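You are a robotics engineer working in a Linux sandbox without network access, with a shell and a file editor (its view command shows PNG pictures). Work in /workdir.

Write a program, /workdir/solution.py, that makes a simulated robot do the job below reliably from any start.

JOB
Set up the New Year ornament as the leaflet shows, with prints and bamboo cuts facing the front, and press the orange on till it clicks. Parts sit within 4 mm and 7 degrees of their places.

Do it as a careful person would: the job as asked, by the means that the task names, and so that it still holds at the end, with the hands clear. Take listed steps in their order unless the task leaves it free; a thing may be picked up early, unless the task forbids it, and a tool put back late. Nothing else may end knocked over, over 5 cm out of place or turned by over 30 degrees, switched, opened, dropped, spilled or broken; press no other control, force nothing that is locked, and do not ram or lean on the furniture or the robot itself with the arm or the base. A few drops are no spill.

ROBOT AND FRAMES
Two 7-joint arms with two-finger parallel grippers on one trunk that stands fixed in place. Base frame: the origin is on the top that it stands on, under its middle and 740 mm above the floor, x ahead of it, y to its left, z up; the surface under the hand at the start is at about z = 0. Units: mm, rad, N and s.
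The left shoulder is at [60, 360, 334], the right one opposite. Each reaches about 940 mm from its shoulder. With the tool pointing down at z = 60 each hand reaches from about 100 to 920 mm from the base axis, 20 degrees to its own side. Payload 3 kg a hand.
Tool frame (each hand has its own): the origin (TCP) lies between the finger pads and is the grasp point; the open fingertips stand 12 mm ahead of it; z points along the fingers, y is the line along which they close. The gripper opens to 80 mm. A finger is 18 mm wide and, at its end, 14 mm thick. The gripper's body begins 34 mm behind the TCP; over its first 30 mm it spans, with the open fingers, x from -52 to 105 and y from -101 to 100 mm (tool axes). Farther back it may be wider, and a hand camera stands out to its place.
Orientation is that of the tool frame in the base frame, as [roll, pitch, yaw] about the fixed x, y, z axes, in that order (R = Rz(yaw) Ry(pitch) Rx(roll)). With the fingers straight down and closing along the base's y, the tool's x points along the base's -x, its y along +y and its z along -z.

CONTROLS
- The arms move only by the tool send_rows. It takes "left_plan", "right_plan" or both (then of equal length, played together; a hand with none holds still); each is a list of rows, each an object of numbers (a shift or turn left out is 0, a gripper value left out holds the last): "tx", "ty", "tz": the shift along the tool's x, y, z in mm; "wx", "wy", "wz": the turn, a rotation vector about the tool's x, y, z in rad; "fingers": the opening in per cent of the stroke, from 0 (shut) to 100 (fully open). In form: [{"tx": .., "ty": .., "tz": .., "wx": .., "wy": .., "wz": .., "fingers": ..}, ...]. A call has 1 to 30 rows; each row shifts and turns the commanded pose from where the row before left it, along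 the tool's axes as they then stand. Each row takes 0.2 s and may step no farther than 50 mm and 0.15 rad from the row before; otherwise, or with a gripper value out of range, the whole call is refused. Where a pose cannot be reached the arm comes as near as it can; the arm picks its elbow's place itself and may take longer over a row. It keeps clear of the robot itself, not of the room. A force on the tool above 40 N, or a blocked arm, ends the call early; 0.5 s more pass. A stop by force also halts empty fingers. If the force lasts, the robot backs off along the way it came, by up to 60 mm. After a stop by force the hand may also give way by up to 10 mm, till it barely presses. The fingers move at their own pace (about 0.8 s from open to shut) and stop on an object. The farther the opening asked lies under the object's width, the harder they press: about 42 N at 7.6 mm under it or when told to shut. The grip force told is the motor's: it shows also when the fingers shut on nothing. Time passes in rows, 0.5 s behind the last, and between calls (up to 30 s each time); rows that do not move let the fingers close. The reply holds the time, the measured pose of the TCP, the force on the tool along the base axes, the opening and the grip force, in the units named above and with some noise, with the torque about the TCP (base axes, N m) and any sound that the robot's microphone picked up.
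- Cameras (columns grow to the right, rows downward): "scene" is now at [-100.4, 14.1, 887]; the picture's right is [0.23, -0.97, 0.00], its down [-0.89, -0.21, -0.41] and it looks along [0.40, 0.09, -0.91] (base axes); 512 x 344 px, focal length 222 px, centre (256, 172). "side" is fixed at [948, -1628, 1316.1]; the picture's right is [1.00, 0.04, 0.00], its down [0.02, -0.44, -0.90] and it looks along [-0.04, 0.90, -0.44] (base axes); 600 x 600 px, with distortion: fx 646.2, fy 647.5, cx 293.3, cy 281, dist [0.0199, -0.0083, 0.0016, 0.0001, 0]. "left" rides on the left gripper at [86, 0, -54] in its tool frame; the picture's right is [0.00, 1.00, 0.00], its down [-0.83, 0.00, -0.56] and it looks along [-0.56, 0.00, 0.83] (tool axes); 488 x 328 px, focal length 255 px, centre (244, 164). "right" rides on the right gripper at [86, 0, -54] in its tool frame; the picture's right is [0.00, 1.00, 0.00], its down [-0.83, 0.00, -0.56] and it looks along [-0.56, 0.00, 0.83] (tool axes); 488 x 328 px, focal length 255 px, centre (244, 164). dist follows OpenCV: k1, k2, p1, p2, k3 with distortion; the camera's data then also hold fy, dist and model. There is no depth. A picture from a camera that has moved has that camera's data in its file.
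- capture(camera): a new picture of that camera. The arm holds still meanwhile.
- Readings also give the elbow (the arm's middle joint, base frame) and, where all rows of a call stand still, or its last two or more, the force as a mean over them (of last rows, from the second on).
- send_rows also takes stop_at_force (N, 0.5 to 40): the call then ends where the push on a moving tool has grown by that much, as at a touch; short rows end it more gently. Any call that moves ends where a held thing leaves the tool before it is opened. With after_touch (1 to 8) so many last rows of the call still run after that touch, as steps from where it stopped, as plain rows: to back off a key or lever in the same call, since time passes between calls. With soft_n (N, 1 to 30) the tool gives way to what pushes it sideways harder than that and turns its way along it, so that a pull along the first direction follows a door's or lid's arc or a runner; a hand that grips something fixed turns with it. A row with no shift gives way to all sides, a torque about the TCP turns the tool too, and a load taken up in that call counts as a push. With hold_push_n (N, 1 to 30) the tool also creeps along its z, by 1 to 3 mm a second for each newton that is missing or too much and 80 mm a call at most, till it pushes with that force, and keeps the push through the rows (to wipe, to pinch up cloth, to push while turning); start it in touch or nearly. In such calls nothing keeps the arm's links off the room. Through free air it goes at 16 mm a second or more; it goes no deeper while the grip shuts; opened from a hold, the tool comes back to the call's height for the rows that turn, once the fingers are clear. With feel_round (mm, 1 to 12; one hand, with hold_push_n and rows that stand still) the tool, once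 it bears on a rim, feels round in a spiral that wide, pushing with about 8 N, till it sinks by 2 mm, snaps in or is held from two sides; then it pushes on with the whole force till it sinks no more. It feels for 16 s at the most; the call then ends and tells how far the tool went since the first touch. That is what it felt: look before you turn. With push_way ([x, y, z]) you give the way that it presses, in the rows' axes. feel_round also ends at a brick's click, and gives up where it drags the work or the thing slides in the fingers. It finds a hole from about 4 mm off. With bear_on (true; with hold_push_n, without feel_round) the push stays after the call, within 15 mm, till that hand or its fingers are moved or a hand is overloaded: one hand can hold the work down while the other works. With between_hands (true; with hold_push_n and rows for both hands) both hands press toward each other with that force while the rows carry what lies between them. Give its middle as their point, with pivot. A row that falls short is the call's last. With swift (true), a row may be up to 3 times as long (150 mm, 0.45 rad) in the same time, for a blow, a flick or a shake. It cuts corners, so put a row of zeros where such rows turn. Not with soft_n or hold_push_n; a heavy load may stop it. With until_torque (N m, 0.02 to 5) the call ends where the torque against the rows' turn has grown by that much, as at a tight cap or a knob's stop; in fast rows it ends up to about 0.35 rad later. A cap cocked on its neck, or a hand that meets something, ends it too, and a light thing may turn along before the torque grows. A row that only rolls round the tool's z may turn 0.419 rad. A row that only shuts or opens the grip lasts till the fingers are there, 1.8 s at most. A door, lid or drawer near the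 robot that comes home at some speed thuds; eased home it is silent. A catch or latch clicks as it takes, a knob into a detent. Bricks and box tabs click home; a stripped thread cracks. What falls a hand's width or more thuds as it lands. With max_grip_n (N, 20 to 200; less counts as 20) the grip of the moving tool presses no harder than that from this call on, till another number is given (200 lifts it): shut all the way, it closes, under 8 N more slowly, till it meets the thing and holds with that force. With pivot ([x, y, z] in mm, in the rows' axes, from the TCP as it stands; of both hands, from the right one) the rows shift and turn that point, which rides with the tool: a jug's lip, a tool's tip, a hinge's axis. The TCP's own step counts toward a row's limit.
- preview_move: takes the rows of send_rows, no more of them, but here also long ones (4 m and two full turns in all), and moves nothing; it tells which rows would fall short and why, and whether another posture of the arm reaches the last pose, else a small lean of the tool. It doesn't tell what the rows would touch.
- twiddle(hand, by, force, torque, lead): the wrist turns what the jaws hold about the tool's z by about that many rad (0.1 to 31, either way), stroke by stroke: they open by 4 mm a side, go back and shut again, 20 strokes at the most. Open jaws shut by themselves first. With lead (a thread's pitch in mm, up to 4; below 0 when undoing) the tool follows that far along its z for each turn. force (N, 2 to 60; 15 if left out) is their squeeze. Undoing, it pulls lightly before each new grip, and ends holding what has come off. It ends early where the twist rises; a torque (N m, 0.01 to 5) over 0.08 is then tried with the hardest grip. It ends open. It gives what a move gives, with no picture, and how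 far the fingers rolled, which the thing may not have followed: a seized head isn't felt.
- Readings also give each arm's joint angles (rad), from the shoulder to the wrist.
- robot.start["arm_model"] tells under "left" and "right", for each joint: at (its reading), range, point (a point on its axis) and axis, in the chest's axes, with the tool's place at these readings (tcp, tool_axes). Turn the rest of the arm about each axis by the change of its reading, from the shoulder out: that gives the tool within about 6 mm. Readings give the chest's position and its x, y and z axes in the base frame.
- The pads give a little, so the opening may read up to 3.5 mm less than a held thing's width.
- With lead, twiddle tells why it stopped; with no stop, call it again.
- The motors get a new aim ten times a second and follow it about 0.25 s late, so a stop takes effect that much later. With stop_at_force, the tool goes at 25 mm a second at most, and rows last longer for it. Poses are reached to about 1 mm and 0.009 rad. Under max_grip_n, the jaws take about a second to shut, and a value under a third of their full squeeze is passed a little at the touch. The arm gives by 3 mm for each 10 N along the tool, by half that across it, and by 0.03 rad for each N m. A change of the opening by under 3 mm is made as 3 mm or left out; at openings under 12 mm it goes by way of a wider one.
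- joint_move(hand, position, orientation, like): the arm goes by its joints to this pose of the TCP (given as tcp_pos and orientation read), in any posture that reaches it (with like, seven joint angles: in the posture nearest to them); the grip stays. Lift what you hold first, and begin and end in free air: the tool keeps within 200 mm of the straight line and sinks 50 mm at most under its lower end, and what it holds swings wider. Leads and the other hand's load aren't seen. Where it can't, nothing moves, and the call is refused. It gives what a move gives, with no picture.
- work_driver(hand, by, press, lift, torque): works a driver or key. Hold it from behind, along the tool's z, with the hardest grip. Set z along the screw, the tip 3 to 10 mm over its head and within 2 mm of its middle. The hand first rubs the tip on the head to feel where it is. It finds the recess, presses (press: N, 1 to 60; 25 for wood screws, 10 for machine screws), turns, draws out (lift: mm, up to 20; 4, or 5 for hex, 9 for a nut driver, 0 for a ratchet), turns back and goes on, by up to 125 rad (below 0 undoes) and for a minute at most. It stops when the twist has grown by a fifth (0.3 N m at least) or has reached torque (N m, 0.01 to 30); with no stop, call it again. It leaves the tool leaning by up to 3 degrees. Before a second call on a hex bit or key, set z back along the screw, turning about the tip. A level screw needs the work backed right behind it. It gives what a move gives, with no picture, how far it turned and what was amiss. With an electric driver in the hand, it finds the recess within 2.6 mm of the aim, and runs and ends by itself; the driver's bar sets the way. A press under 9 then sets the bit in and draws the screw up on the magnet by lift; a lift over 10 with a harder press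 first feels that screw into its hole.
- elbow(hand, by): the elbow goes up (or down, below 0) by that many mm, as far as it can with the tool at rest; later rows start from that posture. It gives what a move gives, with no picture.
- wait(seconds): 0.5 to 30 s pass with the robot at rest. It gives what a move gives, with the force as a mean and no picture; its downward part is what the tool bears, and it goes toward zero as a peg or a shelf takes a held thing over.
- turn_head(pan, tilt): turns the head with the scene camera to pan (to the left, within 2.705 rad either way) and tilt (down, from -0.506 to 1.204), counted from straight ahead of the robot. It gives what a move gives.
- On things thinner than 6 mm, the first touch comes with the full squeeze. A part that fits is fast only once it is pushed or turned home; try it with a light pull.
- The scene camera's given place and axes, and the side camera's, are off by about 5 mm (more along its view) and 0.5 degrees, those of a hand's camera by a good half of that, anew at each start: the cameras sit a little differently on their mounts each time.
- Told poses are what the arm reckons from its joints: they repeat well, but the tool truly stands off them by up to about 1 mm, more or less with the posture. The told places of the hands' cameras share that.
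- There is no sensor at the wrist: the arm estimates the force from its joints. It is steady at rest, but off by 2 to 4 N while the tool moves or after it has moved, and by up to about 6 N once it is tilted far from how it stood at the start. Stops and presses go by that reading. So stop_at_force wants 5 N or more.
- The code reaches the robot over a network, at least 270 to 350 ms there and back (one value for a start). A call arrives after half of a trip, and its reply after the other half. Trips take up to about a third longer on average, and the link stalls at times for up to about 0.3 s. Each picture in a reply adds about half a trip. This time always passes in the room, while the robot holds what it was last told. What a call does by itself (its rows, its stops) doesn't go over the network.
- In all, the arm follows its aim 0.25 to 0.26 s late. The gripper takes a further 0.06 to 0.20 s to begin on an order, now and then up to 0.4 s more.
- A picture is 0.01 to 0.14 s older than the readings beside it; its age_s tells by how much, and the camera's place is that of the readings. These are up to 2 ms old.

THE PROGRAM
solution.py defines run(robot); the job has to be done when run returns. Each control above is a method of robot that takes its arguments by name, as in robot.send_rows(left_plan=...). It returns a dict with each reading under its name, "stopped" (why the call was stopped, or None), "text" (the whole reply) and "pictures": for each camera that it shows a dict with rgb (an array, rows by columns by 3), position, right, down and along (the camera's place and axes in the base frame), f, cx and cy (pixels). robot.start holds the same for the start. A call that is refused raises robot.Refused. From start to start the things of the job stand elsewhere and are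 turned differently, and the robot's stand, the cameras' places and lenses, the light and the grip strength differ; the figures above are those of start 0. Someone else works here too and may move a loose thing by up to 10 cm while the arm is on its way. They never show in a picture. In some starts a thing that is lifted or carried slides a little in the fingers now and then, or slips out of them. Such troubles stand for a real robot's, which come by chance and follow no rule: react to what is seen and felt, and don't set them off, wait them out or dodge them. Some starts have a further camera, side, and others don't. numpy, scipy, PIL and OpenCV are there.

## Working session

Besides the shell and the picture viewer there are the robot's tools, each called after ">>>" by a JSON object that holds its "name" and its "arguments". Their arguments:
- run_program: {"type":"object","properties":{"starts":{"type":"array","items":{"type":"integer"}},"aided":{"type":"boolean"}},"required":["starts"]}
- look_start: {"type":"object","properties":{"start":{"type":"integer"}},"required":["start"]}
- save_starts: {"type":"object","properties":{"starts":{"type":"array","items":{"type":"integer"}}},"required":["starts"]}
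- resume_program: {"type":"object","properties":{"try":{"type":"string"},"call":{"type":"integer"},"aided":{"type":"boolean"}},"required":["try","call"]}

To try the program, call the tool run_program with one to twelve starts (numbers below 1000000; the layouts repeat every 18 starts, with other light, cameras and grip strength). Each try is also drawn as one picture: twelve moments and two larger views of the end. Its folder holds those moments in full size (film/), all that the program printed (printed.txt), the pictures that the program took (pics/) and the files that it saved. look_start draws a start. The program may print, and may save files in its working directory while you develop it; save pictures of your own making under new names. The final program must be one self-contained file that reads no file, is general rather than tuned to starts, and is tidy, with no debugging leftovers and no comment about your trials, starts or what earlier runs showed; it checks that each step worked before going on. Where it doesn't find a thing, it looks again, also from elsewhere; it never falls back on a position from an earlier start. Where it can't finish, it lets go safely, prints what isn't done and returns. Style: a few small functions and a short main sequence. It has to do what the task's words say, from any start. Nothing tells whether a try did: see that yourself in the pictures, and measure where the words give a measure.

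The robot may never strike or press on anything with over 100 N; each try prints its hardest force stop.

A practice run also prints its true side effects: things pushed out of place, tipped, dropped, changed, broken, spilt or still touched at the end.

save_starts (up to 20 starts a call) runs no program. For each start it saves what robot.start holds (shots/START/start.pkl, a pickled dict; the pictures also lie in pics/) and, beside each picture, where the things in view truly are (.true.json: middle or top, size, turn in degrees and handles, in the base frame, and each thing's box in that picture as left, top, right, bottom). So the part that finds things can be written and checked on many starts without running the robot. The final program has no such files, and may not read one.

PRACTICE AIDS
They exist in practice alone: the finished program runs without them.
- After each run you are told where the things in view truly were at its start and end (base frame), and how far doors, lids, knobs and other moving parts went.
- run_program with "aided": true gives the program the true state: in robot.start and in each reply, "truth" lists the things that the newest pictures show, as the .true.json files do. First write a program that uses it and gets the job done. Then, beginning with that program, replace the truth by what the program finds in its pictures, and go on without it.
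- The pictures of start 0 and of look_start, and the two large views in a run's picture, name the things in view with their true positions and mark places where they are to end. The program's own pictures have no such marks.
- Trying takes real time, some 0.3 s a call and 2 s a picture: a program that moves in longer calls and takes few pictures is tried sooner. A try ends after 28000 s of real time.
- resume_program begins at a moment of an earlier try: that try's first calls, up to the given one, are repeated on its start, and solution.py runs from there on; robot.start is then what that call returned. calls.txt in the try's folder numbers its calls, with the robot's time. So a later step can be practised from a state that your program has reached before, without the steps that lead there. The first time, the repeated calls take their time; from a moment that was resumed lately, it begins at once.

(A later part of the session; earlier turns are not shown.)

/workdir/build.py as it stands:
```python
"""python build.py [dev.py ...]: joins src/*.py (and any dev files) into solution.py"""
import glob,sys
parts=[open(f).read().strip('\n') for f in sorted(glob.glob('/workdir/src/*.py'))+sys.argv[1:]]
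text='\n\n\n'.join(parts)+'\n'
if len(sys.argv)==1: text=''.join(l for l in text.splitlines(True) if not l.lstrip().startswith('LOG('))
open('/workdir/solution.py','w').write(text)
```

```bash
cd /workdir && cat src/h_grasp.py src/i_job.py
```

```text
# ---------------------------------------------------------------- choosing a grasp

DOWN = np.diag([-1.0, 1.0, -1.0, 1.0])
SPARE_TO_TAKE, SPARE_TO_LEAVE = (9, 14, 22), (7, 11)  # by how much the jaws may stand wider than the part
HEIGHTS = flat(z=np.array([0, 7, 15, 25, 40, 60, 90, 130])[:, None])
SIGHT = balls(2, np.linspace((80, 0, -49), (30, 0, -12), 14))  # from a hand's camera towards its fingers


@functools.cache
def grasps(kind, lying):
    """Tool poses in a thing's frame, widths, dislikes, and families: grasps that only its symmetry tells apart.

    A thing that lies may have to be taken with the very tips."""
    rows = [(flat(*point, heading * DEG) @ pose(turn=(0, pitch * DEG, 0)) @ DOWN @ flat(z=-back), width,
             dislike + back / 3, (k, pitch, back, heading % kind.period if kind.period else 0))
            for k, (point, width, headings, dislike) in enumerate(kind.holds)
            for heading in headings for pitch in range(0, 360, 10) for back in range(0, 1 + 16 * lying, 4)]
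    holds, widths, dislikes, families = map(np.array, zip(*rows))
    return holds, widths, dislikes, np.unique(families, axis=0, return_inverse=True)[1].ravel()


def hand_room(tools, widths, spares, blocks):
    """For each tool pose the opening that leaves the most room on the way down to it, and that room."""
    openings = np.clip(np.add.outer(spares, widths), 14, 80)
    rooms = np.tile(clearance(carried(HEIGHTS @ tools, HAND_BODY), blocks, far=12).min(0), (len(spares), 1))
    free = rooms[0] > -2
    for room, opening in zip(rooms, openings if free.any() else ()):
        fingers = finger_balls(HEIGHTS @ tools[free], opening[free])
        room[free] = np.minimum(room[free], clearance(fingers, blocks, far=12).min(0))
    best = (rooms + openings / 100).argmax(0), np.arange(len(tools))
    return openings[best], rooms[best]


def postures_over(cell, arm, tools, lift, slack):
    """For each tool pose the best posture in free air from which to go straight down to it, and its cost."""
    height = np.maximum(headroom(cell, tools, arm.rough_hand()), lift)
    Q = arm.postures(flat(z=np.minimum([0 * height, height, height + 30 * (not slack)], 500)) @ tools)
    cost = np.nan_to_num(arm.strain(Q).max(0) + norm(Q[2] - Q[0]) / 2, nan=np.inf)
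    few = np.argsort(cost, 1)[:, :21:3]
    Q, cost = np.nan_to_num(np.take_along_axis(Q[:2], few[None, ..., None], 2)), np.take_along_axis(cost, few, 1)
    low, parked = arm.rough_balls(Q[0]), cell.other(arm).rough_balls(PARKED)
    room = np.minimum.reduce([clearance(low[..., 5:16, :], cell.blocks(), 40) - 10, cell.robot_room(low, parked),
                              cell.room(arm, Q[1], parked)])
    cost = np.where(room > -3 * slack, cost + 3 * np.exp(-np.maximum(room, -9) / 10), np.inf)
    best = np.arange(len(tools)), cost.argmin(1)
    return Q[1][best], cost[best]


class Approaches:
    """Ways for the hands to come down to each of some tool poses, with their openings, postures and costs.

    They come from at least `lift` higher up; `slack` eases the margins."""

    def __init__(self, cell, arms, tools, widths, spares, blocks, lift=0, slack=0):
        tilt = np.arccos(np.clip(-tools[:, 2, 2], -1, 1))
        steep, room, self.opening = tilt < 65 * DEG, np.full(len(tools), -np.inf), np.zeros(len(tools))
        if steep.any():
            self.opening[steep], room[steep] = hand_room(tools[steep], widths[steep], spares, blocks)
        free = room > 0.8 - slack
        self.q, self.cost = np.zeros((len(arms), len(tools), 7)), np.full((len(arms), len(tools)), np.inf)
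        for k, arm in enumerate(arms if free.any() else ()):
            self.q[k, free], cost = postures_over(cell, arm, tools[free], lift, slack)
            blind = clearance(carried(HEIGHTS[1] @ tools[free], SIGHT), blocks) < 0
            self.cost[k, free] = cost + 8 * np.exp(-room[free] / 3) + 2 * tilt[free] ** 2 + 4 * blind


def blocks_with(cell, thing, T):
    """What is in the way once the thing stands at this pose."""
    return cell.blocks([thing]) + Thing(thing.kind, T).blocks()


def ways_to_take(cell, thing):
    holds, widths, *_ = grasps(thing.kind, not thing.upright())
    return Approaches(cell, cell.arms, thing.world() @ holds, widths, SPARE_TO_TAKE, cell.blocks())


def ways_to_leave(cell, thing, goal):
    holds, widths, *_ = grasps(thing.kind, not thing.upright())
    lift = headroom(cell, goal[None], bulk(thing)) * (thing.kind is not BOARD)
    return Approaches(cell, cell.arms, goal @ holds, widths, SPARE_TO_LEAVE, blocks_with(cell, thing, goal), lift)


class Pick:
    """The best grasp that serves both to take a thing and to set it at a goal; its cost is infinite if none does."""

    def __init__(self, cell, thing, goal=None):
        holds, widths, dislikes, family = grasps(thing.kind, not thing.upright())
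        self.thing, self.taking = thing, ways_to_take(cell, thing)
        costs = self.taking.cost + dislikes
        if goal is not None:
            self.leaving, alike = ways_to_leave(cell, thing, goal), np.full(costs.shape, np.inf)
            np.minimum.at(alike, (slice(None), family), self.leaving.cost)
            costs += alike[:, family]
        a, k = np.unravel_index(costs.argmin(), costs.shape)
        self.arm, self.q, self.cost = cell.arms[a], self.taking.q[a, k], costs[a, k]
        self.hold, self.width, self.opening = holds[k], widths[k], self.taking.opening[k]


def ways_to_place(cell, arm, poses):
    """Ways to set the held thing at each of these poses, which differ only in where it faces."""
    return Approaches(cell, [arm], poses @ inv(arm.load.T), np.full(len(poses), arm.span), SPARE_TO_LEAVE,
                      blocks_with(cell, arm.load, poses[0]), slack=1.5)


def plan_place(cell, arm, goal):
    """The posture over the goal and the opening to let go with. A thing that is alike all round is turned to suit."""
    thing = arm.load
    turns = flat(yaw=np.arange(0, 360, thing.kind.period or 10) * DEG)
    ways = ways_to_place(cell, arm, goal @ turns)
    cost = ways.cost[0] + norm((ways.q[0] - arm.q) * JOINT_WEIGHTS) / 8
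    if cost.min() == np.inf:
        raise NoWay(f'the hand has no room to set the {thing.name} there')
    thing.T = thing.T @ inv(turns[cost.argmin()])
    return ways.q[0, cost.argmin()], ways.opening[cost.argmin()]


def free_spots(cell):
    """Roomy spots on the table, the best first, each as poses that face all ways."""
    spots = grid(range(200, 601, 40), range(-520, 521, 40), [0])
    room = clearance(balls(0, spots + 12 * Z)[:, None], cell.blocks() + cell.body, -np.inf, 130)
    worth, fit_for_use = room - norm(spots - [380, 0, 0]) / 12, (room > 65) & on_table(cell.table + [0, 0, 70], spots)
    spots = peaks(flat(*spots[fit_for_use].T), worth[fit_for_use], 14, 90, np.pi)
    return spots[:, None] @ flat(yaw=np.arange(0, 360, 30) * DEG)


def stopover(cell, thing, *ways):
    """A pose on a free spot where the thing can be handled with a good grasp of each of these ways."""
    (holds, widths, *_), options = grasps(thing.kind, not thing.upright()), []
    for poses in free_spots(cell):
        cost = 0
        for way in ways:
            good = np.argsort(way.cost.min(0) + 99 * (holds[:, 2, 2] > -np.cos(65 * DEG)))[:16]
            there = Approaches(cell, cell.arms, (poses[:, None] @ holds[good]).reshape(-1, 4, 4),
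                               np.tile(widths[good], len(poses)), SPARE_TO_TAKE, cell.blocks([thing]))
            costs = there.cost.reshape(2, len(poses), -1) + way.cost[:, None, good]
            cost = cost + (costs.min((0, 2)) if thing.kind.period else np.full(len(poses), costs.min()))
        options += [(cost.min(), poses[cost.argmin()])] * int(cost.min() < np.inf)
        if len(options) == 3:
            break
    if not options:
        raise NoWay(f'there is no free spot for the {thing.name}')
    return min(options, key=lambda option: option[0])[1]
# ---------------------------------------------------------------- taking and setting a part

GRIP, TOUCH, BUMP = 25, 7, 12  # N
FAST, SLID = np.array([[0.3, 0.4, 0.3, DEG, 0.3 * DEG, DEG], [4, 0.4, 4, DEG, 5 * DEG, DEG]])  # play in the fingers
NUDGES = [(0, 0), (0, 0), (1.3, 0.4), (-1.3, -0.4), (-0.4, 1.3), (0.4, -1.3)]


class Seat:
    """A part's place on its base; `depth` is how far it sinks into or onto what holds it there."""

    def __init__(self, thing, base, place, depth):
        self.thing, self.base, self.place, self.depth, self.tries = thing, base, place, depth, 0

    def goal(self):
        front = self.base if self.base.kind.period else self.base.chain()[0]
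        return flat(*self.base.world()[:3, 3], yaw_of(front.world())) @ self.place

    def miss(self):
        """How far the part is beside and above its place, and by how many degrees it is tilted and turned."""
        T, period = inv(self.goal()) @ self.thing.world(), self.thing.kind.period * DEG
        turn = abs((yaw_of(T) + period / 2) % period - period / 2) if period else 0
        return np.array([norm(T[:2, 3]), T[2, 3], np.arccos(min(T[2, 2], 1)) / DEG, turn / DEG])

    def taken(self):
        return (abs(self.miss()) < ((3, 2.5, 5.5, 5) if self.depth else (8, 3, 5.5, 180))).all()

    def accept(self):
        """Takes the part as resting on its base, whatever height and slight tilt the pictures gave."""
        T = self.thing.world()
        axes = T[:3, :3] if self.thing.kind in SLOTS else spin(Z, yaw_of(T))
        self.thing.attach(self.thing.parent, frame(axes, [*T[:2, 3], self.goal()[2, 3]]))


def seize(cell, pick, force):
    """Brings the hand down to a thing, as its camera guides it, and shuts the fingers."""
    arm, thing, shots = pick.arm, pick.thing, []
    cell.make_way(arm)
    cell.travel(arm, pick.q)
    cell.grip(arm, pick.opening)
    above = apply(thing.world(), thing.shape.corners)[:, 2].max() + 25 - (thing.world() @ pick.hold)[2, 3]
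    play = leeway(1, 1, 0.5, 0.5) if thing.parent else leeway(2, 3, 0.7, 0.1) if thing.upright() else leeway(2, 8, tilt=2)
    least = -0.1 if thing.kind is PLAQUE else 0.3  # from behind, the plaque hardly shows against the wood
    for height in (above, 0, None):
        shots += cell.shoot(arm)
        fit(shots, [thing], cell.things, {thing: play})
        LOG('take', cell, thing, shots[-1:])
        if seen(cell, shots[-1:], thing) < (-0.1 if height is None else least):
            raise Lost(thing)
        if thing.parent and shifted(cell, shots, thing.chain()[0]):
            raise Lost(thing)
        if height is not None and cell.slide(arm, flat(z=height) @ thing.world() @ pick.hold, stop_at_force=BUMP):
            raise Lost(thing)
    cell.grip(arm, 0, max_grip_n=force)
    LOG('gripped %s %.1f of %.1f pitch %.0f cost %.0f' % (arm.side, arm.width, pick.width, np.arcsin(pick.hold[2, 0]) / DEG, pick.cost), cell, thing, [])
    if not max(pick.width - 4.5, 0.35 * pick.width) < arm.width < pick.width + 3:
        cell.grip(arm, pick.opening)
        raise Lost(thing)


def along_pads(T):
    """What the shut fingers allow of a move in the tool's frame: they centre a part and square it up."""
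    shift, turn = twist(T).reshape(2, 3)
    return pose(shift * (X + Z), turn * Y)


def take(cell, pick):
    """Picks a part up."""
    arm, thing = pick.arm, pick.thing
    seize(cell, pick, GRIP)
    thing.T = along_pads(inv(arm.tool) @ thing.world() @ pick.hold) @ inv(pick.hold)
    thing.parent, arm.slip.T, arm.load, arm.span = arm.slip, np.eye(4), thing, pick.width
    cell.rise(arm)


def slides(cell, shots, arm):
    """Guesses at how the load may have slid in the fingers. Some parts can roll, and no tilt shows on the orange."""
    thing, up = arm.load, arm.tool[2, :3] * (X + Z)
    tips, rolls = (0.1 if thing.kind is FRUIT else 1), (1 if thing.kind in (TRAY, BAMBOO, BARREL) else 0.01)
    across, down, tilt, roll = grid(range(-8, 9), range(-3, 15), (-3, 0, 3), (-12, 0, 12)).T
    moves = frame(spin(Y, tilt * tips * DEG), np.outer(across, np.cross(Y, up)) - np.outer(down, up))
    poses = moves @ thing.T @ flat(yaw=roll * rolls * DEG)
    scores = sum(shot.edge_match(thing, cell.things, arm.slip.world() @ poses) for shot in shots)
    loose = {arm.slip: SLID * [1, 1, 1, 1, tips, 1], thing: leeway(0.01, 5 * rolls, tilt=0.01)}
    return [(T, loose) for T in (thing.T, *peaks(poses, scores, 3, 3, np.pi))]


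def watch(cell, arms, seat):
    """Measures the held part against its base."""
    shots, thing, slip = cell.shoot(*arms), seat.thing, arms[0].slip
    slip.T = np.eye(4)
    best_fit(cell, shots, thing, seat.base, [(thing.T, {slip: FAST}), *slides(cell, shots, arms[0])])
    thing.T, slip.T = along_pads(slip.T) @ thing.T, slip.T @ inv(along_pads(slip.T))
    LOG('watch', cell, thing, shots, seat)
    return shots


def steer(arm, goal):
    """The tool pose that takes the load to the goal. A slight turn is left out, as it would be less exact."""
    now = arm.load.world()
    if apart(now, goal)[1] * max(arm.load.shape.radius, 50) < 0.7:
        return frame(arm.aim[:3, :3], arm.tool[:3, 3] + goal[:3, 3] - now[:3, 3])
    return arm.reckoned(goal @ inv(now) @ arm.stance.T)


def bring_watcher(cell, arm, seat):
    """Puts the other hand where it sees the part go in. Gives the arms whose cameras are of use."""
    thing, goal = seat.thing, seat.goal()
    lower = arm.postures(goal @ inv(thing.T))
    lower = arm.rough_balls(lower[np.nan_to_num(norm(lower - arm.q), nan=np.inf).argmin()])
    others = np.vstack([arm.rough_balls(arm.q), np.nan_to_num(lower)])
    own = unit((arm.tool @ arm.mount.T - arm.tool)[:3, 3] * [1, 1, 0])
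    front = goal[:3, 1] * (2 if thing.kind in (BAMBOO, BARREL, *SLOTS) else 0.5)
    watcher = cell.aim_camera([cell.other(arm)], goal[:3, 3] + (seat.depth + 8) * Z, (200, 240, 280, 340), (40, 50, 60),
                              lambda towards: towards @ front + 3 * (towards @ own) ** 2, seat.base.chain(), others)
    return [arm, watcher] if watcher else [arm]


def hover(cell, arm, seat):
    """Carries the part to above its place. Gives the arms that watch it, and the opening to let go with."""
    cell.make_way(arm)
    cell.travel(arm, plan_place(cell, arm, seat.goal())[0])
    shots = watch(cell, [arm], seat)
    if seat.depth and shifted(cell, shots, seat.base.chain()[0]):
        raise Lost(seat.base.chain()[0])
    q, opening = plan_place(cell, arm, seat.goal())
    cell.travel(arm, q)
    return bring_watcher(cell, arm, seat), opening


def line_up(cell, arms, seat, height):
    """Brings the part exactly over its place, so much above what will take it."""
    for _ in range(3):
        cell.reach(arms[0], steer(arms[0], flat(z=seat.depth + height) @ seat.goal()), stop_at_force=BUMP)
        watch(cell, arms, seat)
        if (abs(seat.miss() - [0, seat.depth + height, 0, 0]) < np.array([1.3, 2, 1.5, 1.5]) * height / 4).all():
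            return


def press(cell, arm):
    """Pushes down ever harder till it clicks. Gives whether it did."""
    for push in (20, 30, 30):
        if 'snap' not in cell.heard and 'click' not in cell.heard:
            cell.call('send_rows', **{f'{arm.side}_plan': [{}] * 12}, hold_push_n=push, max_grip_n=1.4 * push,
                      push_way=(-arm.tool[2, :3]).tolist())
            arm.aim = arm.tool
            LOG('pressed %s %s z %.1f' % (arm.force, cell.heard, arm.tool[2, 3]), cell, None, None)
    return 'snap' in cell.heard or 'click' in cell.heard


def insert(cell, arms, seat):
    """Lets the part sink into its place. Where it meets a rim, it is lifted and tried again a little aside."""
    arm = arms[0]
    line_up(cell, arms, seat, 20)
    for nudge in NUDGES:
        line_up(cell, arms, seat, 4)
        tool, cell.heard = steer(arm, seat.goal() @ flat(*nudge, 0.5)), ''
        cell.reach(arm, flat(z=seat.depth + 2.5) @ tool)
        stopped = cell.slide(arm, tool, step=1.3, stop_at_force=TOUCH)
        LOG('inserted %s %s' % (bool(stopped), arm.force), cell, seat.thing, [])
        watch(cell, arms, seat)
        if seat.thing.kind is not FRUIT and seat.taken():
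            return
        if seat.thing.kind is FRUIT and seat.miss()[1] < 4.5 and press(cell, arm):
            return seat.thing.attach(arm.slip, seat.goal())
        cell.reach(arm, flat(z=max(seat.depth + 4 - seat.miss()[1], 3)) @ arm.aim, step=5)
    raise Trouble(f'the {seat.thing.name} does not go into its place')


def put(cell, arm, seat):
    """Sets the held part in its place and lets go."""
    arms, opening = hover(cell, arm, seat)
    insert(cell, arms, seat)
    seat.thing.attach(seat.base if seat.depth else None)
    arm.load = None
    cell.grip(arm, opening)
    cell.rise(arm)
    shots = cell.shoot(*arms)
    sure = measure(cell, shots, seat.thing) > 0.4
    LOG('verify', cell, seat.thing, shots, seat)
    if not (sure and seat.taken()):
        raise Lost(seat.thing)
    seat.accept()
```

```bash
cd /workdir && cat src/j_main.py dev_drop0.py lib.py t38.py t34.py
```

```text
# ---------------------------------------------------------------- the job

def leaflet_steps(things):
    """The seats, in the order of the leaflet."""
    def the(kind, number=0):
        return [thing for thing in things if thing.kind is kind][number]
    board = the(BOARD)
    return [Seat(the(FOOT), board, flat(0, 0, 14), 7), Seat(the(SCREEN), board, flat(0, 70, 14), 18),
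            Seat(the(TRAY), the(FOOT), flat(0, 0, 36.7), 7.5),
            Seat(the(LARGE), the(TRAY), flat(0, -5, 11), 11), Seat(the(FAN), the(TRAY), flat(0, 38, 11), 18),
            Seat(the(SMALL), the(LARGE), flat(0, 0, 25.7), 8),
            Seat(the(FRUIT), the(SMALL), flat(0, 0, 21.2), 8),
            Seat(the(TUB), board, flat(-100, 18, 14), 8), Seat(the(TUB, 1), board, flat(100, 18, 14), 8),
            Seat(the(BAMBOO), the(TUB), flat(0, 0, 5), 29), Seat(the(BAMBOO, 1), the(TUB, 1), flat(0, 0, 5), 29),
            Seat(the(BARREL), board, flat(80, -50, 14), 8), Seat(the(PLAQUE), board, flat(-80, -52, 14), 12)]


def loose_parts(cell):
    """The parts that stand on the bare table."""
    return [thing for thing in cell.things if not thing.parent and thing.kind not in (BOARD, HOLDER, LEAFLET)]


def spot_seat(cell, thing, T):
    return Seat(thing, cell.board, inv(cell.board.world()) @ T, 0)


def slot_seat(cell, thing):
    return Seat(thing, cell.holder, SLOTS[thing.kind], 20)


def lay_down(cell, arm):
    """Stands the held part on a free spot, or back in its slot."""
    thing = arm.load
    if thing.kind in SLOTS:
        return put(cell, arm, slot_seat(cell, thing))
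    for poses in free_spots(cell):
        cost = ways_to_place(cell, arm, poses).cost[0]
        if cost.min() < np.inf:
            return put(cell, arm, spot_seat(cell, thing, poses[cost.argmin()]))
    raise NoWay(f'there is no free spot for the {thing.name}')


def persist(cell, step, *arguments, tries=10):
    """Does a step. After a mishap the hands rise, lost things are looked for, and it is tried in another way."""
    for attempt in range(tries):
        try:
            for arm in cell.arms:
                arm.whim = DICE.normal(0, min(attempt, 3) / 4, 7) * [0.3, 1, 0.3, 1, 1, 1, 1]
                if attempt:
                    cell.rise(arm)
            for thing in cell.things:
                if thing.lost:
                    find_again(cell, thing)
                    thing.lost = False
            return step(cell, *arguments)
        except Trouble as trouble:
            LOG('TROUBLE %s' % trouble, cell, None, None)
            if attempt == tries - 1:
                raise
            print(f'Trying again, as {trouble}.')


def move(cell, pick, seat):
    if pick.cost == np.inf:
        raise NoWay(f'no hand has room to take the {seat.thing.name}')
    take(cell, pick)
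    put(cell, pick.arm, seat)


def set_aside(cell, thing, *ways):
    """Stands a part on a free spot, where it suits these ways of handling it."""
    spot = stopover(cell, thing, ways_to_take(cell, thing), *ways)
    LOG('aside to %s' % spot[:2, 3], cell, thing, [])
    move(cell, Pick(cell, thing, spot), spot_seat(cell, thing, spot))


def clear_around(cell, T, thing):
    """Sets aside the loose part that stands nearest to a pose, save this one."""
    near = [part for part in loose_parts(cell) if part is not thing and apart(part.T, T)[0] < 220]
    for part in sorted(near, key=lambda part: apart(part.T, T)[0] * DICE.uniform(0.8, 1.2)):
        if Pick(cell, part).cost < np.inf:
            return set_aside(cell, part)
    raise NoWay(f'no hand has room for the {thing.name}')


def choose(cell, seat):
    """The best pick for a seat. Of two parts that are alike, the handier becomes the seat's."""
    thing = seat.thing
    parts = [thing] if thing.parent else [part for part in loose_parts(cell) if part.kind is thing.kind]
    for part in parts:
        if part.kind in (BAMBOO, BARREL) and part.upright():
            study(cell, part)
    pick = min([Pick(cell, part, seat.goal()) for part in parts], key=lambda p: (p.cost, p.taking.cost.min()))
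    thing.T, pick.thing.T, pick.thing = pick.thing.T, thing.T, thing
    return pick


def set_up(cell, seat):
    """Brings a part to its seat. Where no one grasp will do, it or a neighbour is first stood elsewhere."""
    thing = seat.thing
    if thing.parent is seat.base and seat.taken():
        return seat.accept()
    for arm in cell.arms:
        if arm.load is thing and seat.tries < 2:
            seat.tries += 1
            return put(cell, arm, seat)
        if arm.load:
            lay_down(cell, arm)
    seat.tries = 0
    for _ in range(6):
        pick = choose(cell, seat)
        sure_of_front = thing.upright() or thing.kind not in (BAMBOO, BARREL)
        if pick.cost < np.inf and sure_of_front:
            return move(cell, pick, seat)
        if pick.leaving.cost.min() == np.inf:
            clear_around(cell, seat.goal(), thing)
        elif pick.taking.cost.min() == np.inf or thing.parent is cell.holder:
            clear_around(cell, thing.world(), thing)
        elif thing.kind in SLOTS:
            move(cell, Pick(cell, thing, slot_seat(cell, thing).goal()), slot_seat(cell, thing))
        else:
            set_aside(cell, thing, pick.leaving)
    raise NoWay(f'no hand has room for the {thing.name}')


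def cramped(cell, T, needed):
    """Whether the hands would have too few ways to set some part, were the board at this pose."""
    trial = copy.copy(cell)
    trial.things = [Thing(thing.kind, T if thing is cell.board else thing.world()) for thing in cell.things]
    seats = leaflet_steps(trial.things)
    for seat in seats:
        seat.thing.attach(seat.base, seat.goal())
    for seat in reversed(seats):
        trial.things.remove(seat.thing)
        if np.isfinite(ways_to_leave(trial, seat.thing, seat.goal()).cost).sum() < needed:
            return True
    return False


def board_shifts(cell):
    """Poses to which the board can be slid, the nearest first, each with the loose parts that are in the way."""
    board, share, options = cell.board, np.linspace(0, 1, 8), []
    rim = balls(4, np.linspace(BOARD_CORNERS, np.roll(BOARD_CORNERS, 1, 0), 16).reshape(-1, 3))
    for distance, heading, turn in grid((25, 44, 80, 110, 140), range(0, 360, 30), (0, -12, 12, -25, 25)):
        way = flat(*np.outer(spin(Z, heading * DEG) @ X * distance, share)) @ board.T @ flat(yaw=share * turn * DEG)
        swept = carried(way, rim)
        met = [thing for thing in cell.things if thing is not board and nears(swept, thing.blocks())]
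        if set(met) <= set(loose_parts(cell)) and not nears(swept, cell.body) and on_table(cell.table, swept[-1]).all():
            options.append((distance + abs(turn) / 2 + 20 * len(met), way[-1], met))
    return [option[1:] for option in sorted(options, key=lambda option: option[0])]


def nears(swept, blocks):
    """Whether moving balls come too near to the blocks, and nearer than they were at first."""
    room = clearance(swept, blocks, -np.inf)
    return room.min() < min(8, room[0])


def slide_board(cell, pick, T):
    """Slides the empty board by its boss."""
    arm, board = pick.arm, cell.board
    seize(cell, pick, 60)
    board.lost = True
    cell.slide(arm, T @ inv(board.T) @ arm.aim, step=6, stop_at_force=25)
    LOG('shift from %s %.0f to %s %.0f force %s' % (board.T[:2, 3], yaw_of(board.T) / DEG, T[:2, 3], yaw_of(T) / DEG, arm.force), cell, None, None)
    board.T = T
    cell.grip(arm, pick.opening)
    cell.rise(arm)


def make_room(cell):
    """Where the board stands so that the hands could not fill it, slides it by as little as will do."""
    if not cramped(cell, cell.board.T, 3):
        return
    for T, met in board_shifts(cell):
        if not cramped(cell, T, 5) and (pick := Pick(cell, cell.board, T)).cost < np.inf:
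            if not met:
                return slide_board(cell, pick, T)
            set_aside(cell, met[0])
            return make_room(cell)


def withdraw(cell):
    """Empties the hands and parks them."""
    for arm in cell.arms:
        if arm.load:
            lay_down(cell, arm)
    for arm in cell.arms:
        cell.make_way(arm)


def run(robot):
    cell, to_do = Cell(robot), None
    try:
        persist(cell, survey, tries=3)
        to_do = leaflet_steps(cell.things)
        persist(cell, make_room, tries=5)
        while to_do:
            persist(cell, set_up, to_do[0])
            to_do.pop(0)
    except Trouble as trouble:
        print(f'Not done, as {trouble}:', ', '.join(seat.thing.name for seat in to_do) if to_do else 'all parts')
    for thing in cell.things:
        thing.lost = False
    try:
        persist(cell, withdraw, tries=4)
    except Trouble as trouble:
        print(f'The hands are not parked, as {trouble}.')
def _tilted(cell,arm,spot,tilts,low):
    thing=arm.load; best=None
    for tilt in tilts:
        for yaw in DICE.permutation(12)*30:
            for az in DICE.permutation(12)*30:
                R=spin(Z,yaw*DEG)@spin(spin(Z,az*DEG)@X,tilt*DEG); z=low-(thing.shape.corners@R[2]).min()
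                G=frame(R,np.r_[spot[:2]-(R@thing.shape.middle)[:2],z]); tool=G@inv(thing.T)
                if tool[2,2]>(0.3 if low>200 else -0.3): continue
                Q=arm.postures(tool); Q=Q[np.isfinite(Q).all(1)]
                if not len(Q): continue
                Q=Q[np.argsort(arm.strain(Q)+norm(Q-arm.q))[:6]]; Q=Q[cell.room(arm,Q)>0]
                if len(Q): return Q[0]
    raise NoWay('no tilted pose')
def _drop(cell,thing,under,tilt):
    pick=Pick(cell,thing)
    if tilt>60 or under:
        c=pick.taking.cost+(60*DEG-abs(np.arcsin(grasps(thing.kind,False)[0][:,2,0])))*8+grasps(thing.kind,False)[2]; a,k=np.unravel_index(c.argmin(),c.shape); H=grasps(thing.kind,False)
        pick.arm,pick.q,pick.hold,pick.width,pick.opening=cell.arms[a],pick.taking.q[a,k],H[0][k],H[1][k],pick.taking.opening[k]
    if pick.cost==np.inf: return
    take(cell,pick); arm=pick.arm; s=np.sign(arm.points[0,1])
    if under:
        try:
            cell.travel(arm,_tilted(cell,arm,np.array([400,s*60.]),(130,115,100,85),260))
            c=thing.centre(); o=cell.aim_camera([cell.other(arm)],c,(130,170,220),(20,40,60,75),lambda w:6*w@thing.world()[:3,2],[thing],arm.rough_balls(arm.q))
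            if o: LOG('under',cell,thing,cell.shoot(o,arm))
        except NoWay as e: _p('under failed',e)
        cell.make_way(arm)
    spot=np.array([DICE.uniform(220,480),s*DICE.uniform(-50,420)])
    for more in range(0,200,20):
        try: q=_tilted(cell,arm,spot,(tilt,tilt*.7,tilt*.4,0),112+more); break
        except NoWay: pass
    cell.travel(arm,q); T=thing.world(); arm.load=None; thing.attach(None,flat(*arm.tool[:2,3])); cell.things.remove(thing)
    cell.grip(arm,arm.width+14); cell.grip(arm,0); _p('dropped',thing.name,T[:3,3],'tilt %.0f'%(np.arccos(T[2,2])/DEG)); cell.grip(arm,60)
    old=[u for u in _S['truth'] if _NAMES.get(u['name'],u['name'])==thing.name]
    far=two_views(cell,thing,(350,420)); new=[u for u in _S['truth'] if _NAMES.get(u['name'],u['name'])==thing.name and all(u['centre']!=v['centre'] for v in old)]
    cell.things.append(thing); LOG('far',cell,thing,far); cell.things.remove(thing)
    if new:
        u=new[0]; _p('truth',u); thing.T=flat(*u['centre'][:2],u['centre'][2]-thing.shape.middle[2]); near=two_views(cell,thing,(220,280,340))
        cell.things.append(thing); LOG('near',cell,thing,near); cell.things.remove(thing)
def _run(robot):
    global DICE
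    cell=Cell(robot); persist(cell,survey,tries=2); seed=int(robot.start['left_tcp_pos'][0]*10); DICE=np.random.default_rng(seed); mode=seed%3; _p('mode',mode)
    seats=leaflet_steps(cell.things); order=[seats[k].thing for k in DICE.permutation(13) if k!=1]+[seats[1].thing]
    for thing in order:
        for attempt in range(2):
            try:
                for arm in cell.arms: cell.rise(arm)
                _drop(cell,thing,mode==0 and thing.kind not in (BAMBOO,*SLOTS),0 if mode==1 else DICE.uniform(20,120)); break
            except Trouble as e:
                _p('failed',thing.name,e)
                for arm in cell.arms:
                    if arm.load: arm.load.attach(None); cell.things.remove(arm.load); arm.load=None; cell.grip(arm,70)
                if thing not in cell.things: break
                try: find_again(cell,thing) if isinstance(e,Lost) and not thing.parent and 0 else None
                except Trouble: break
"""offline helpers: rebuilds a Cell and Shots from a survey.pkl"""
import pickle,glob,time,sys,numpy as np,cv2
src=''.join(open(f).read()+'\n' for f in sorted(glob.glob('/workdir/src/*.py')))
import os
open('/workdir/_joined%d.tmp'%os.getpid(),'w').write(src); os.replace('/workdir/_joined%d.tmp'%os.getpid(),'/workdir/_joined.py')
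from _joined import *
import _joined as S
S.LOG=lambda *a:None
from mont import mont
np.set_printoptions(precision=2,suppress=True,linewidth=170)
KINDS={'lacquer board':BOARD,'offering stand foot':FOOT,'offering tray':TRAY,'large mochi':LARGE,'small mochi':SMALL,'straw tub':TUB,'bamboo bundle':BAMBOO,'sake barrel':BARREL,'gold screen':SCREEN,'red fan':FAN,'greeting plaque':PLAQUE,'toy orange':FRUIT,'leaflet':LEAFLET,'ornament holder':HOLDER}
class Fake:
    def __init__(s,start): s.start=start
def true_things(truth):
    return [Thing(KINDS[t['name']],flat(*t['centre'][:2],t['foot_top_z'][0],t['yaw']*DEG)) for t in truth if t['name'] in KINDS]
def load(path):
    D=pickle.load(open(path,'rb')); cell=Cell(Fake(D['start'])); shots=[]
    for r in D['raw']:
        arm=cell.arms[r['side']=='right']; arm.stance=Node(r['tool']); s=Shot(arm,r['pic'],r['balls'],cell.table); s.raw=r['pic']['rgb']; shots.append(s)
    learn_table(cell,shots[:8])
    for s in shots[8:]: s.balance(); s.table=cell.table
    return cell,shots,D
def draw(shot,things,allthings=None,k=2,img=None):
    im=cv2.resize(np.clip(shot.image if img is None else img,0,255).astype(np.uint8),None,fx=k,fy=k,interpolation=cv2.INTER_CUBIC)
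    for t in things:
        p,w,st=shot.outline(t,allthings or things)
        if len(p):
            for u in (shot.project(t,p,w)[1]+.5)*k: im[int(u[1]),int(u[0])]=(0,255,255)
    return im
SURVEYS=sorted(glob.glob('/workdir/runs/*/survey.pkl'))
def posed(path):
    """a survey with mounts and things fitted from the truth"""
    cell,shots,D=load(path); things=true_things(D['truth']); board=[t for t in things if t.kind is BOARD][0]; n=D['n']
    loose={board:leeway(3,2,.1,.01),**{a.mount:leeway(4,.6) for a in cell.arms}}
    fit(shots[n:],[board],things,loose,(8,6,4,3,2,1.5))
    loose.update({s.stance:leeway(.3,.05) for s in shots}); loose.update({t:leeway(.4,.4,.01,.01) for t in things if t is not board})
    fit(shots,things,things,loose,(4,2,1.5))
    return cell,shots,D,things
BYNAME={k.name:k for k in (BOARD,HOLDER,LEAFLET,FOOT,SCREEN,TRAY,LARGE,FAN,SMALL,FRUIT,TUB,BAMBOO,BARREL,PLAQUE)}
class FakeArm: pass
def snap(run,n):
    """a logged moment: shots, things, the subject, the record"""
    D=pickle.load(open(glob.glob(f'/workdir/runs/{run}')[0]+'/s%03d.pkl'%n,'rb')); shots=[]
    for r in D['shots']:
        a=FakeArm(); a.side=r['side']; a.stance=Node(r['stance']); a.mount=Node(r['mount']); a.gain=r['gain']
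        rgb=cv2.imdecode(r['jpg'],1)
        s=Shot(a,dict(rgb=rgb,f=r['f'],cx=r['centre'][0]+.5,cy=r['centre'][1]+.5),r['balls'],r['table']); s.balance(); s.raw=rgb; s.rec=r; shots.append(s)
    things=[Thing(BYNAME[name],T) for name,T in D['things']]
    return shots,things,things[D['thing']],D
def zoom(shot,thing,things,size=480,subjects=None,plain=False,pad=1.25):
    c=apply(shot.view(thing),thing.shape.middle); u=shot.pixels(c); r=max(min(thing.shape.radius*pad/max(c[2],50)*shot.f,200),20); k=size/2/r
    M=np.array([[k,0,size/2-k*u[0]],[0,k,size/2-k*u[1]]]); im=cv2.warpAffine(np.clip(shot.image,0,255).astype(np.uint8),M,(size,size),flags=cv2.INTER_CUBIC)
    if not plain:
        for t in subjects or [thing]:
            p,w,st=shot.outline(t,things)
            if len(p):
                for v,s in zip(shot.project(t,p,w)[1]*k+M[:,2],st): cv2.circle(im,(int(v[0]),int(v[1])),1,(0,255,255) if norm(s)>45 else (255,0,255),-1)
    return im
def sheet(ims,name,cols=4):
    ims=list(ims)
    while len(ims)%cols: ims.append(ims[0]*0)
    cv2.imwrite('/workdir/pics/'+name,np.vstack([np.hstack(ims[i:i+cols]) for i in range(0,len(ims),cols)])[...,::-1])
import json
LAY=pickle.load(open('/workdir/layouts.pkl','rb'))
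def load_pics(run,count=10):
    """the first pictures of a run as shots"""
    n=int(run.split('start')[1].split('_')[0]); cell=Cell(Fake(pickle.load(open(f'/workdir/shots/{n if n<57 else n%18}/start.pkl','rb')))); shots=[]
    for f in [f for f in sorted(glob.glob(run+'/pics/*.json')) if ('left' in f or 'right' in f) and '/000_' not in f and 'true' not in f][:count]:
        c=json.load(open(f)); arm=cell.arms['right' in f]; C=frame(Rotation.from_matrix(np.transpose([c[k] for k in('right','down','along')])).as_matrix(),c['position'])
        tool=C@inv(arm.mount.T); arm.stance=Node(tool); o=cell.other(arm)
        sp=np.vstack([carried(tool,HAND_BODY),finger_balls(tool,80.),o.rough_balls(PARKED),balls(60,[[0,0,20],[0,0,90]])]+[balls(80,np.linspace(a.points[0]*[1,1,0],a.points[0],5)) for a in cell.arms])
        c['rgb']=cv2.imread(f[:-4]+'png')[...,::-1].copy(); shots.append(Shot(arm,c,sp,cell.table))
    learn_table(cell,shots[:10])
    for s in shots[10:]: s.balance(); s.table=cell.table
    return cell,shots,LAY[n%18]
def kind_named(name): return BYNAME[name]
from lib import *
import re
def moments(name,what,pattern='021*'):
    for f in sorted(glob.glob('/workdir/runs/%s/log.txt'%pattern)):
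        for l in open(f):
            m=re.match(r' *(\d+) c\d+ t\d+ %s (%s) merit'%(name,what),l)
            if m: yield f.split('/')[3],int(m[1]),l
if __name__=='__main__':
    ims=[]
    for run,n,l in moments(sys.argv[1],sys.argv[2]):
        shots,things,t,D=snap(run,n)
        for s in shots:
            im=zoom(s,t,things,320,plain=len(sys.argv)>3,pad=1.05); cv2.putText(im,'%s:%d %s %.2f'%(run[9:],n,s.arm.side[0],support([s],[t],things)[0]),(5,20),0,.6,(255,255,0),2); ims.append(im)
    sheet(ims[:24],'show.png',6)
"""a mock robot that follows orders exactly, with vision replaced by the truth: tests the logic and the planner"""
from lib import *
import traceback
LAY=pickle.load(open('layouts.pkl','rb'))
class Mock:
    class Refused(Exception): pass
    def __init__(s,start):
        s.start=start; s.r={k:v for k,v in start.items()}; s.r['stopped']=None; s.n=0
    def tool(s,side): return frame(Rotation.from_euler('xyz',s.r[side+'_orientation']).as_matrix(),s.r[side+'_tcp_pos'])
    def set(s,side,T,q):
        s.r[side+'_orientation']=Rotation.from_matrix(T[:3,:3]).as_euler('xyz'); s.r[side+'_tcp_pos']=T[:3,3]; s.r[side+'_joint angles']=q
    def wait(s,**k): return s.r
    def joint_move(s,hand,position,orientation,like):
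        s.n+=1; s.set(hand,frame(Rotation.from_euler('xyz',orientation).as_matrix(),position),np.array(like)); return s.r
    def send_rows(s,**k):
        side='left' if 'left_plan' in k else 'right'; T=s.tool(side); arm=s.cell.arms[side=='right']; q=np.array(s.r[side+'_joint angles']); s.n+=1
        for row in k[side+'_plan']:
            if 'tx' in row:
                T=T@pose([row[a] for a in('tx','ty','tz')],[row[a] for a in('wx','wy','wz')]); Q=arm.postures(T); d=np.nan_to_num(norm(Q-q),nan=9)
                if d.min()<1: q=Q[d.argmin()]
                elif not s.n==getattr(s,'told',0) and '-j' in sys.argv: s.told=s.n; print('   jump',side,T[:3,3])
            if 'fingers' in row: s.r[side+'_gripper_width']=row['fingers']*.8 or s.width
        s.r['heard']='snap' if 'hold_push_n' in k else ''
        s.set(side,T,q); return s.r
def LOG(what,cell,t,shots,seat=None):
    if any(w in what for w in('TROUBLE','aside','shift')) or VERBOSE and 'gripped' in what: print('  ',t and t.name,what,flush=True)
S.LOG=LOG; VERBOSE='-v' in sys.argv
class NoShot:
    def __init__(s,arm): s.arm=arm; s.T=arm.tool@arm.mount.T
    def camera(s): return s.T
S.Cell.shoot=lambda self,*arms:[NoShot(a) for a in arms]
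S.find_again=lambda *a:None; S.shifted=lambda *a:False; S.fit=lambda *a,**k:None; S.seen=S.measure=S.settle=lambda *a:1; S.support=lambda *a:(1,1); S.watch=lambda *a:[]
_seize=S.seize
def seize(cell,pick,force): cell.robot.width=pick.width; _seize(cell,pick,force)
S.seize=seize
_route=S.Cell.route
def route(self,arm,goal):
    t0=time.time()
    try: way=_route(self,arm,goal)
    except NoWay: way=None
    if '-r' in sys.argv and (way is None or len(way)>2):
        r,self.robot=self.robot,None; pickle.dump((self,arm.side,goal,way is None),open('routes/%d_%d.pkl'%(n,r.n),'wb')); self.robot=r
    if way is None: raise NoWay('no clear way')
    return way
S.Cell.route=route
S.Kind.__reduce__=lambda k:(kind_named,(k.name,))
for n in [int(a) for a in sys.argv[1:] if a[0]!='-']:
    robot=Mock(pickle.load(open(f'shots/{n}/start.pkl','rb'))); t0=time.time()
    def survey(cell):
        robot.cell=cell; cell.things=true_things(LAY[n%18]); cell.floor=FREE_AIR
        cell.board,cell.holder=[[t for t in cell.things if t.kind is k][0] for k in(BOARD,HOLDER)]
        for t in cell.things:
            if t.kind in SLOTS: t.attach(cell.holder)
        for a in cell.arms: cell.hop(a,PARKED)
    S.survey=survey; print('layout',n,flush=True)
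    try: S.run(robot)
    except Exception: traceback.print_exc()
    print('   %d moves, %.0f s'%(robot.n,time.time()-t0),flush=True)
```

```bash
cd /workdir && python build.py dev_log.py && for r in runs/024_*; do echo $r; grep -h -E "^mode|^failed|^dropped|^truth|under failed" $r/log.txt | grep -v "^truth" | cut -c1-110 | head -20 | tr '\n' ';' ; echo; done | cut -c1-900
```

```text
runs/024_start19
mode 1;dropped plaque [320.3 366.9 132.1] tilt 0;dropped bamboo [284.7 301.6 131.8] tilt 0;dropped tray [220.2 -98.  132. ] tilt 0;dropped orange [ 271.5 -258.   131.8] tilt 0;dropped bamboo [316.5 116.8 131.5] tilt 0;dropped tub [249.9 175.3 132.2] tilt 0;dropped foot [471.8 -64.1 131.7] tilt 0;failed barrel the barrel is not where it was;failed barrel the barrel is not where it was;dropped small mochi [436.   16.5 131.9] tilt 0;dropped large mochi [431.9 338.2 131.5] tilt 0;dropped tub [417.3 -48.3 132.4] tilt 0;dropped screen [394.9 315.7 132.3] tilt 0;
runs/024_start20
mode 1;dropped tub [336.2 328.4 152.1] tilt 0;dropped tray [ 304.7 -320.   131.8] tilt 0;failed small mochi the small mochi is not where it was;failed small mochi the small mochi is not where it was;dropped plaque [ 334.1 -369.8  131.6] tilt 0;dropped foot [411.5 258.8 131.9] tilt 0;dropped bamboo [ 365.1 -249.9  132. ] tilt 0;dropped barrel [227.2 162.8 191.8] tilt 0;dropped bamboo [ 371.2 -252.6  132.3] tilt 0;dropped large mochi [ 388.3 -156.8  132.4] tilt 0;dropped orange [ 317.3 -321.6  211.9] tilt 0;dropped tub [274.6 411.  132.5] tilt 0;dropped screen [ 266.9 -364.4  191.4] tilt 0;
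runs/024_start21
mode 0;dropped small mochi [360.7 -51.7 147.6] tilt 50;dropped bamboo [348.6 276.6 142.4] tilt 76;dropped tub [312.4  37.5 141.4] tilt 35;dropped orange [427.9 210.8 135.6] tilt 30;dropped tray [450.7  88.3 142.7] tilt 46;dropped foot [456.4  86.7 158.4] tilt 81;dropped large mochi [ 281.7 -257.3  158.1] tilt 74;failed bamboo the bamboo is not where it was;failed bamboo the bamboo is not where it was;dropped tub [ 384.3 -235.6  137.3] tilt 21;failed barrel the barrel is not where it was;failed barrel the barrel is not where it was;dropped plaque [255.1 341.8 140.2] tilt 76;dropped screen [435.   51.1 132.7] tilt 48;
runs/024_start22
mode 1;dropped small mochi [ 367.7 -330.8  131.7] tilt 0;dropped foot [ 431.4 -248.3  131.5] tilt 0;dropped tray [ 287.1 -178.8  132.1] tilt 0;dropped tub [440.6 -41.1 131.7] tilt 0;dropped plaque [411.5  33.4 131.7] tilt 0;failed bamboo the bamboo is not where it was;failed bamboo the bamboo is not where it was;dropped large mochi [ 251.7 -397.4  132.1] tilt 0;dropped barrel [257.3  -5.4 131.7] tilt 0;dropped orange [ 372.6 -384.   132. ] tilt 0;dropped bamboo [231.6 288.4 132.6] tilt 0;failed tub the tub is not where it was;failed tub the tub is not where it was;dropped screen [ 426.2 -223.6  131.7] tilt 0;
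runs/024_start23
mode 0;dropped large mochi [ 277.6 -183.6  149.5] tilt 45;dropped plaque [ 287.1 -425.   140.5] tilt 76;dropped tray [291.1 377.5 132.9] tilt 33;failed bamboo the bamboo is not where it was;failed bamboo the bamboo is not where it was;failed barrel the barrel is not where it was;dropped foot [ 474.8 -350.7  175.2] tilt 61;dropped orange [266.3 232.  146.4] tilt 89;dropped bamboo [275.8 371.9 143.7] tilt 77;dropped tub [256.  280.5 138.3] tilt 24;dropped tub [447.2  28.8 146.2] tilt 58;dropped small mochi [387.8  41.3 143.2] tilt 37;failed screen the screen is not where it was;failed screen the screen is not where it was;
runs/024_start26
mode 0;dropped tray [446.6 301.2 142.1] tilt 36;dropped plaque [421.3 265.6 142.9] tilt 57;dropped small mochi [234.6 339.6 140.7] tilt 29;dropped tub [421.9  98.2 146.9] tilt 66;dropped large mochi [289.3 220.9 151.1] tilt 50;dropped foot [ 383.1 -160.1  151.2] tilt 36;dropped bamboo [ 319.6 -120.4  143.2] tilt 74;dropped bamboo [261.6  -8.4 143.2] tilt 78;dropped barrel [232.9  30.4 142.9] tilt 51;failed orange the orange is not where it was;failed orange the orange is not where it was;failed tub the tub is not where it was;failed tub the tub is not where it was;dropped screen [363.3 178.9 197.5] tilt 79;
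runs/024_start27
mode 1;dropped large mochi [ 408.7 -347.8  132.2] tilt 0;dropped tray [ 357.5 -187.4  132. ] tilt 0;failed barrel the barrel is not where it was;failed barrel the barrel is not where it was;dropped plaque [243.3 -22.3 131.8] tilt 0;dropped bamboo [279.1 303.3 131.9] tilt 0;failed bamboo the bamboo is not where it was;failed bamboo the bamboo is not where it was;dropped foot [ 388.9 -401.1  132.2] tilt 0;dropped small mochi [ 239.4 -101.8  132.3] tilt 0;dropped orange [302.2  -3.5 132.6] tilt 0;dropped tub [ 225.2 -400.7  191.7] tilt 0;failed tub the tub is not where it was;failed tub the tub is not where it was;dropped screen [273.9 121.2 131.4] tilt 0;
runs/024_start31
mode 1;dropped small mochi [ 432.2 -171.7  172.3] tilt 0;failed plaque the plaque is not where it was;failed plaque the plaque is not where it was;dropped tub [399.3  36.7 132.2] tilt 0;dropped tray [465.3 346.7 131.7] tilt 0;dropped large mochi [271.2  34.  131.7] tilt 0;dropped foot [254.9 261.1 132. ] tilt 0;dropped bamboo [ 222.4 -100.6  132. ] tilt 0;dropped barrel [445.6 313.4 132. ] tilt 0;failed bamboo the bamboo is not where it was;failed bamboo the bamboo is not where it was;dropped orange [317.  348.8 132. ] tilt 0;dropped tub [ 230.9 -185.3  132.3] tilt 0;dropped screen [310.2 120.3 131.6] tilt 0;
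runs/024_start38
mode 2;dropped tub [358.4 394.5 140.8] tilt 33;dropped barrel [323.4  -6.3 142.6] tilt 50;failed plaque the plaque is not where it was;failed plaque the plaque is not where it was;dropped bamboo [340.1 -14.3 145.2] tilt 93;dropped large mochi [413.7 261.1 155.8] tilt 67;failed foot the foot is not where it was;failed foot the foot is not where it was;dropped tray [ 246.  -158.9  143.8] tilt 47;dropped bamboo [458.3 310.5 139.5] tilt 41;failed small mochi the small mochi is not where it was;failed small mochi the small mochi is not where it was;dropped orange [ 285.9 -232.3  140.3] tilt 57;dropped tub [425.1  86.3 148. ] tilt 75;dropped screen [469.9 -22.1 170.4] tilt 48;
runs/024_start45
mode 2;dropped small mochi [350.6 -95.6 143.2] tilt 37;dropped orange [ 445.4 -217.1  140.4] tilt 60;dropped tub [237.4 -87.5 148.1] tilt 73;dropped foot [311.1 271.  175.1] tilt 104;dropped bamboo [252.1 173.7 138.3] tilt 32;dropped plaque [346.1 140.4 134.1] tilt 76;failed large mochi the large mochi is not where it was;failed large mochi the large mochi is not where it was;dropped tray [289.1 -89.7 142.6] tilt 45;dropped tub [459.  240.1 141.3] tilt 35;dropped bamboo [361.  -62.7 143.2] tilt 74;failed barrel the barrel is not where it was;failed barrel the barrel is not where it was;dropped screen [353.5 323.5 217.2] tilt 59;
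runs/024_start46
mode 2;dropped foot [331.4  57.5 174.3] tilt 103;dropped tray [407.6  77.8 152.2] tilt 61;dropped tub [238.5 -56.1 149.8] tilt 91;dropped small mochi [469. 341. 142.] tilt 32;dropped large mochi [ 308.5 -210.4  157.8] tilt 74;dropped bamboo [ 322.3 -377.2  136.2] tilt 22;dropped bamboo [420.7 223.7 143.6] tilt 79;dropped tub [422.6 -44.  127.8] tilt 73;dropped barrel [ 431.5 -394.6  141.6] tilt 43;dropped plaque [478.5  35.9 143.2] tilt 64;dropped orange [315.4 264.9 144.4] tilt 77;dropped screen [442.3 -93.5 230.6] tilt 81;
runs/024_start49
mode 2;dropped bamboo [ 328.  -445.4  142.3] tilt 67;dropped tub [434.9 174.8 148.3] tilt 77;dropped plaque [491.4  -2.5 140.1] tilt 84;failed barrel the barrel is not where it was;failed barrel the barrel is not where it was;dropped bamboo [351.9  66.2 143.2] tilt 79;dropped foot [300.8 204.5 152.2] tilt 39;dropped tub [ 217.5 -339.5  147.4] tilt 69;dropped tray [300.8 294.8 142. ] tilt 37;failed orange the orange is not where it was;failed orange the orange is not where it was;dropped small mochi [ 324.  -216.2  138.3] tilt 23;dropped large mochi [ 404.9 -291.6  155.9] tilt 68;dropped screen [182.3 181.5 192.4] tilt 68;
```

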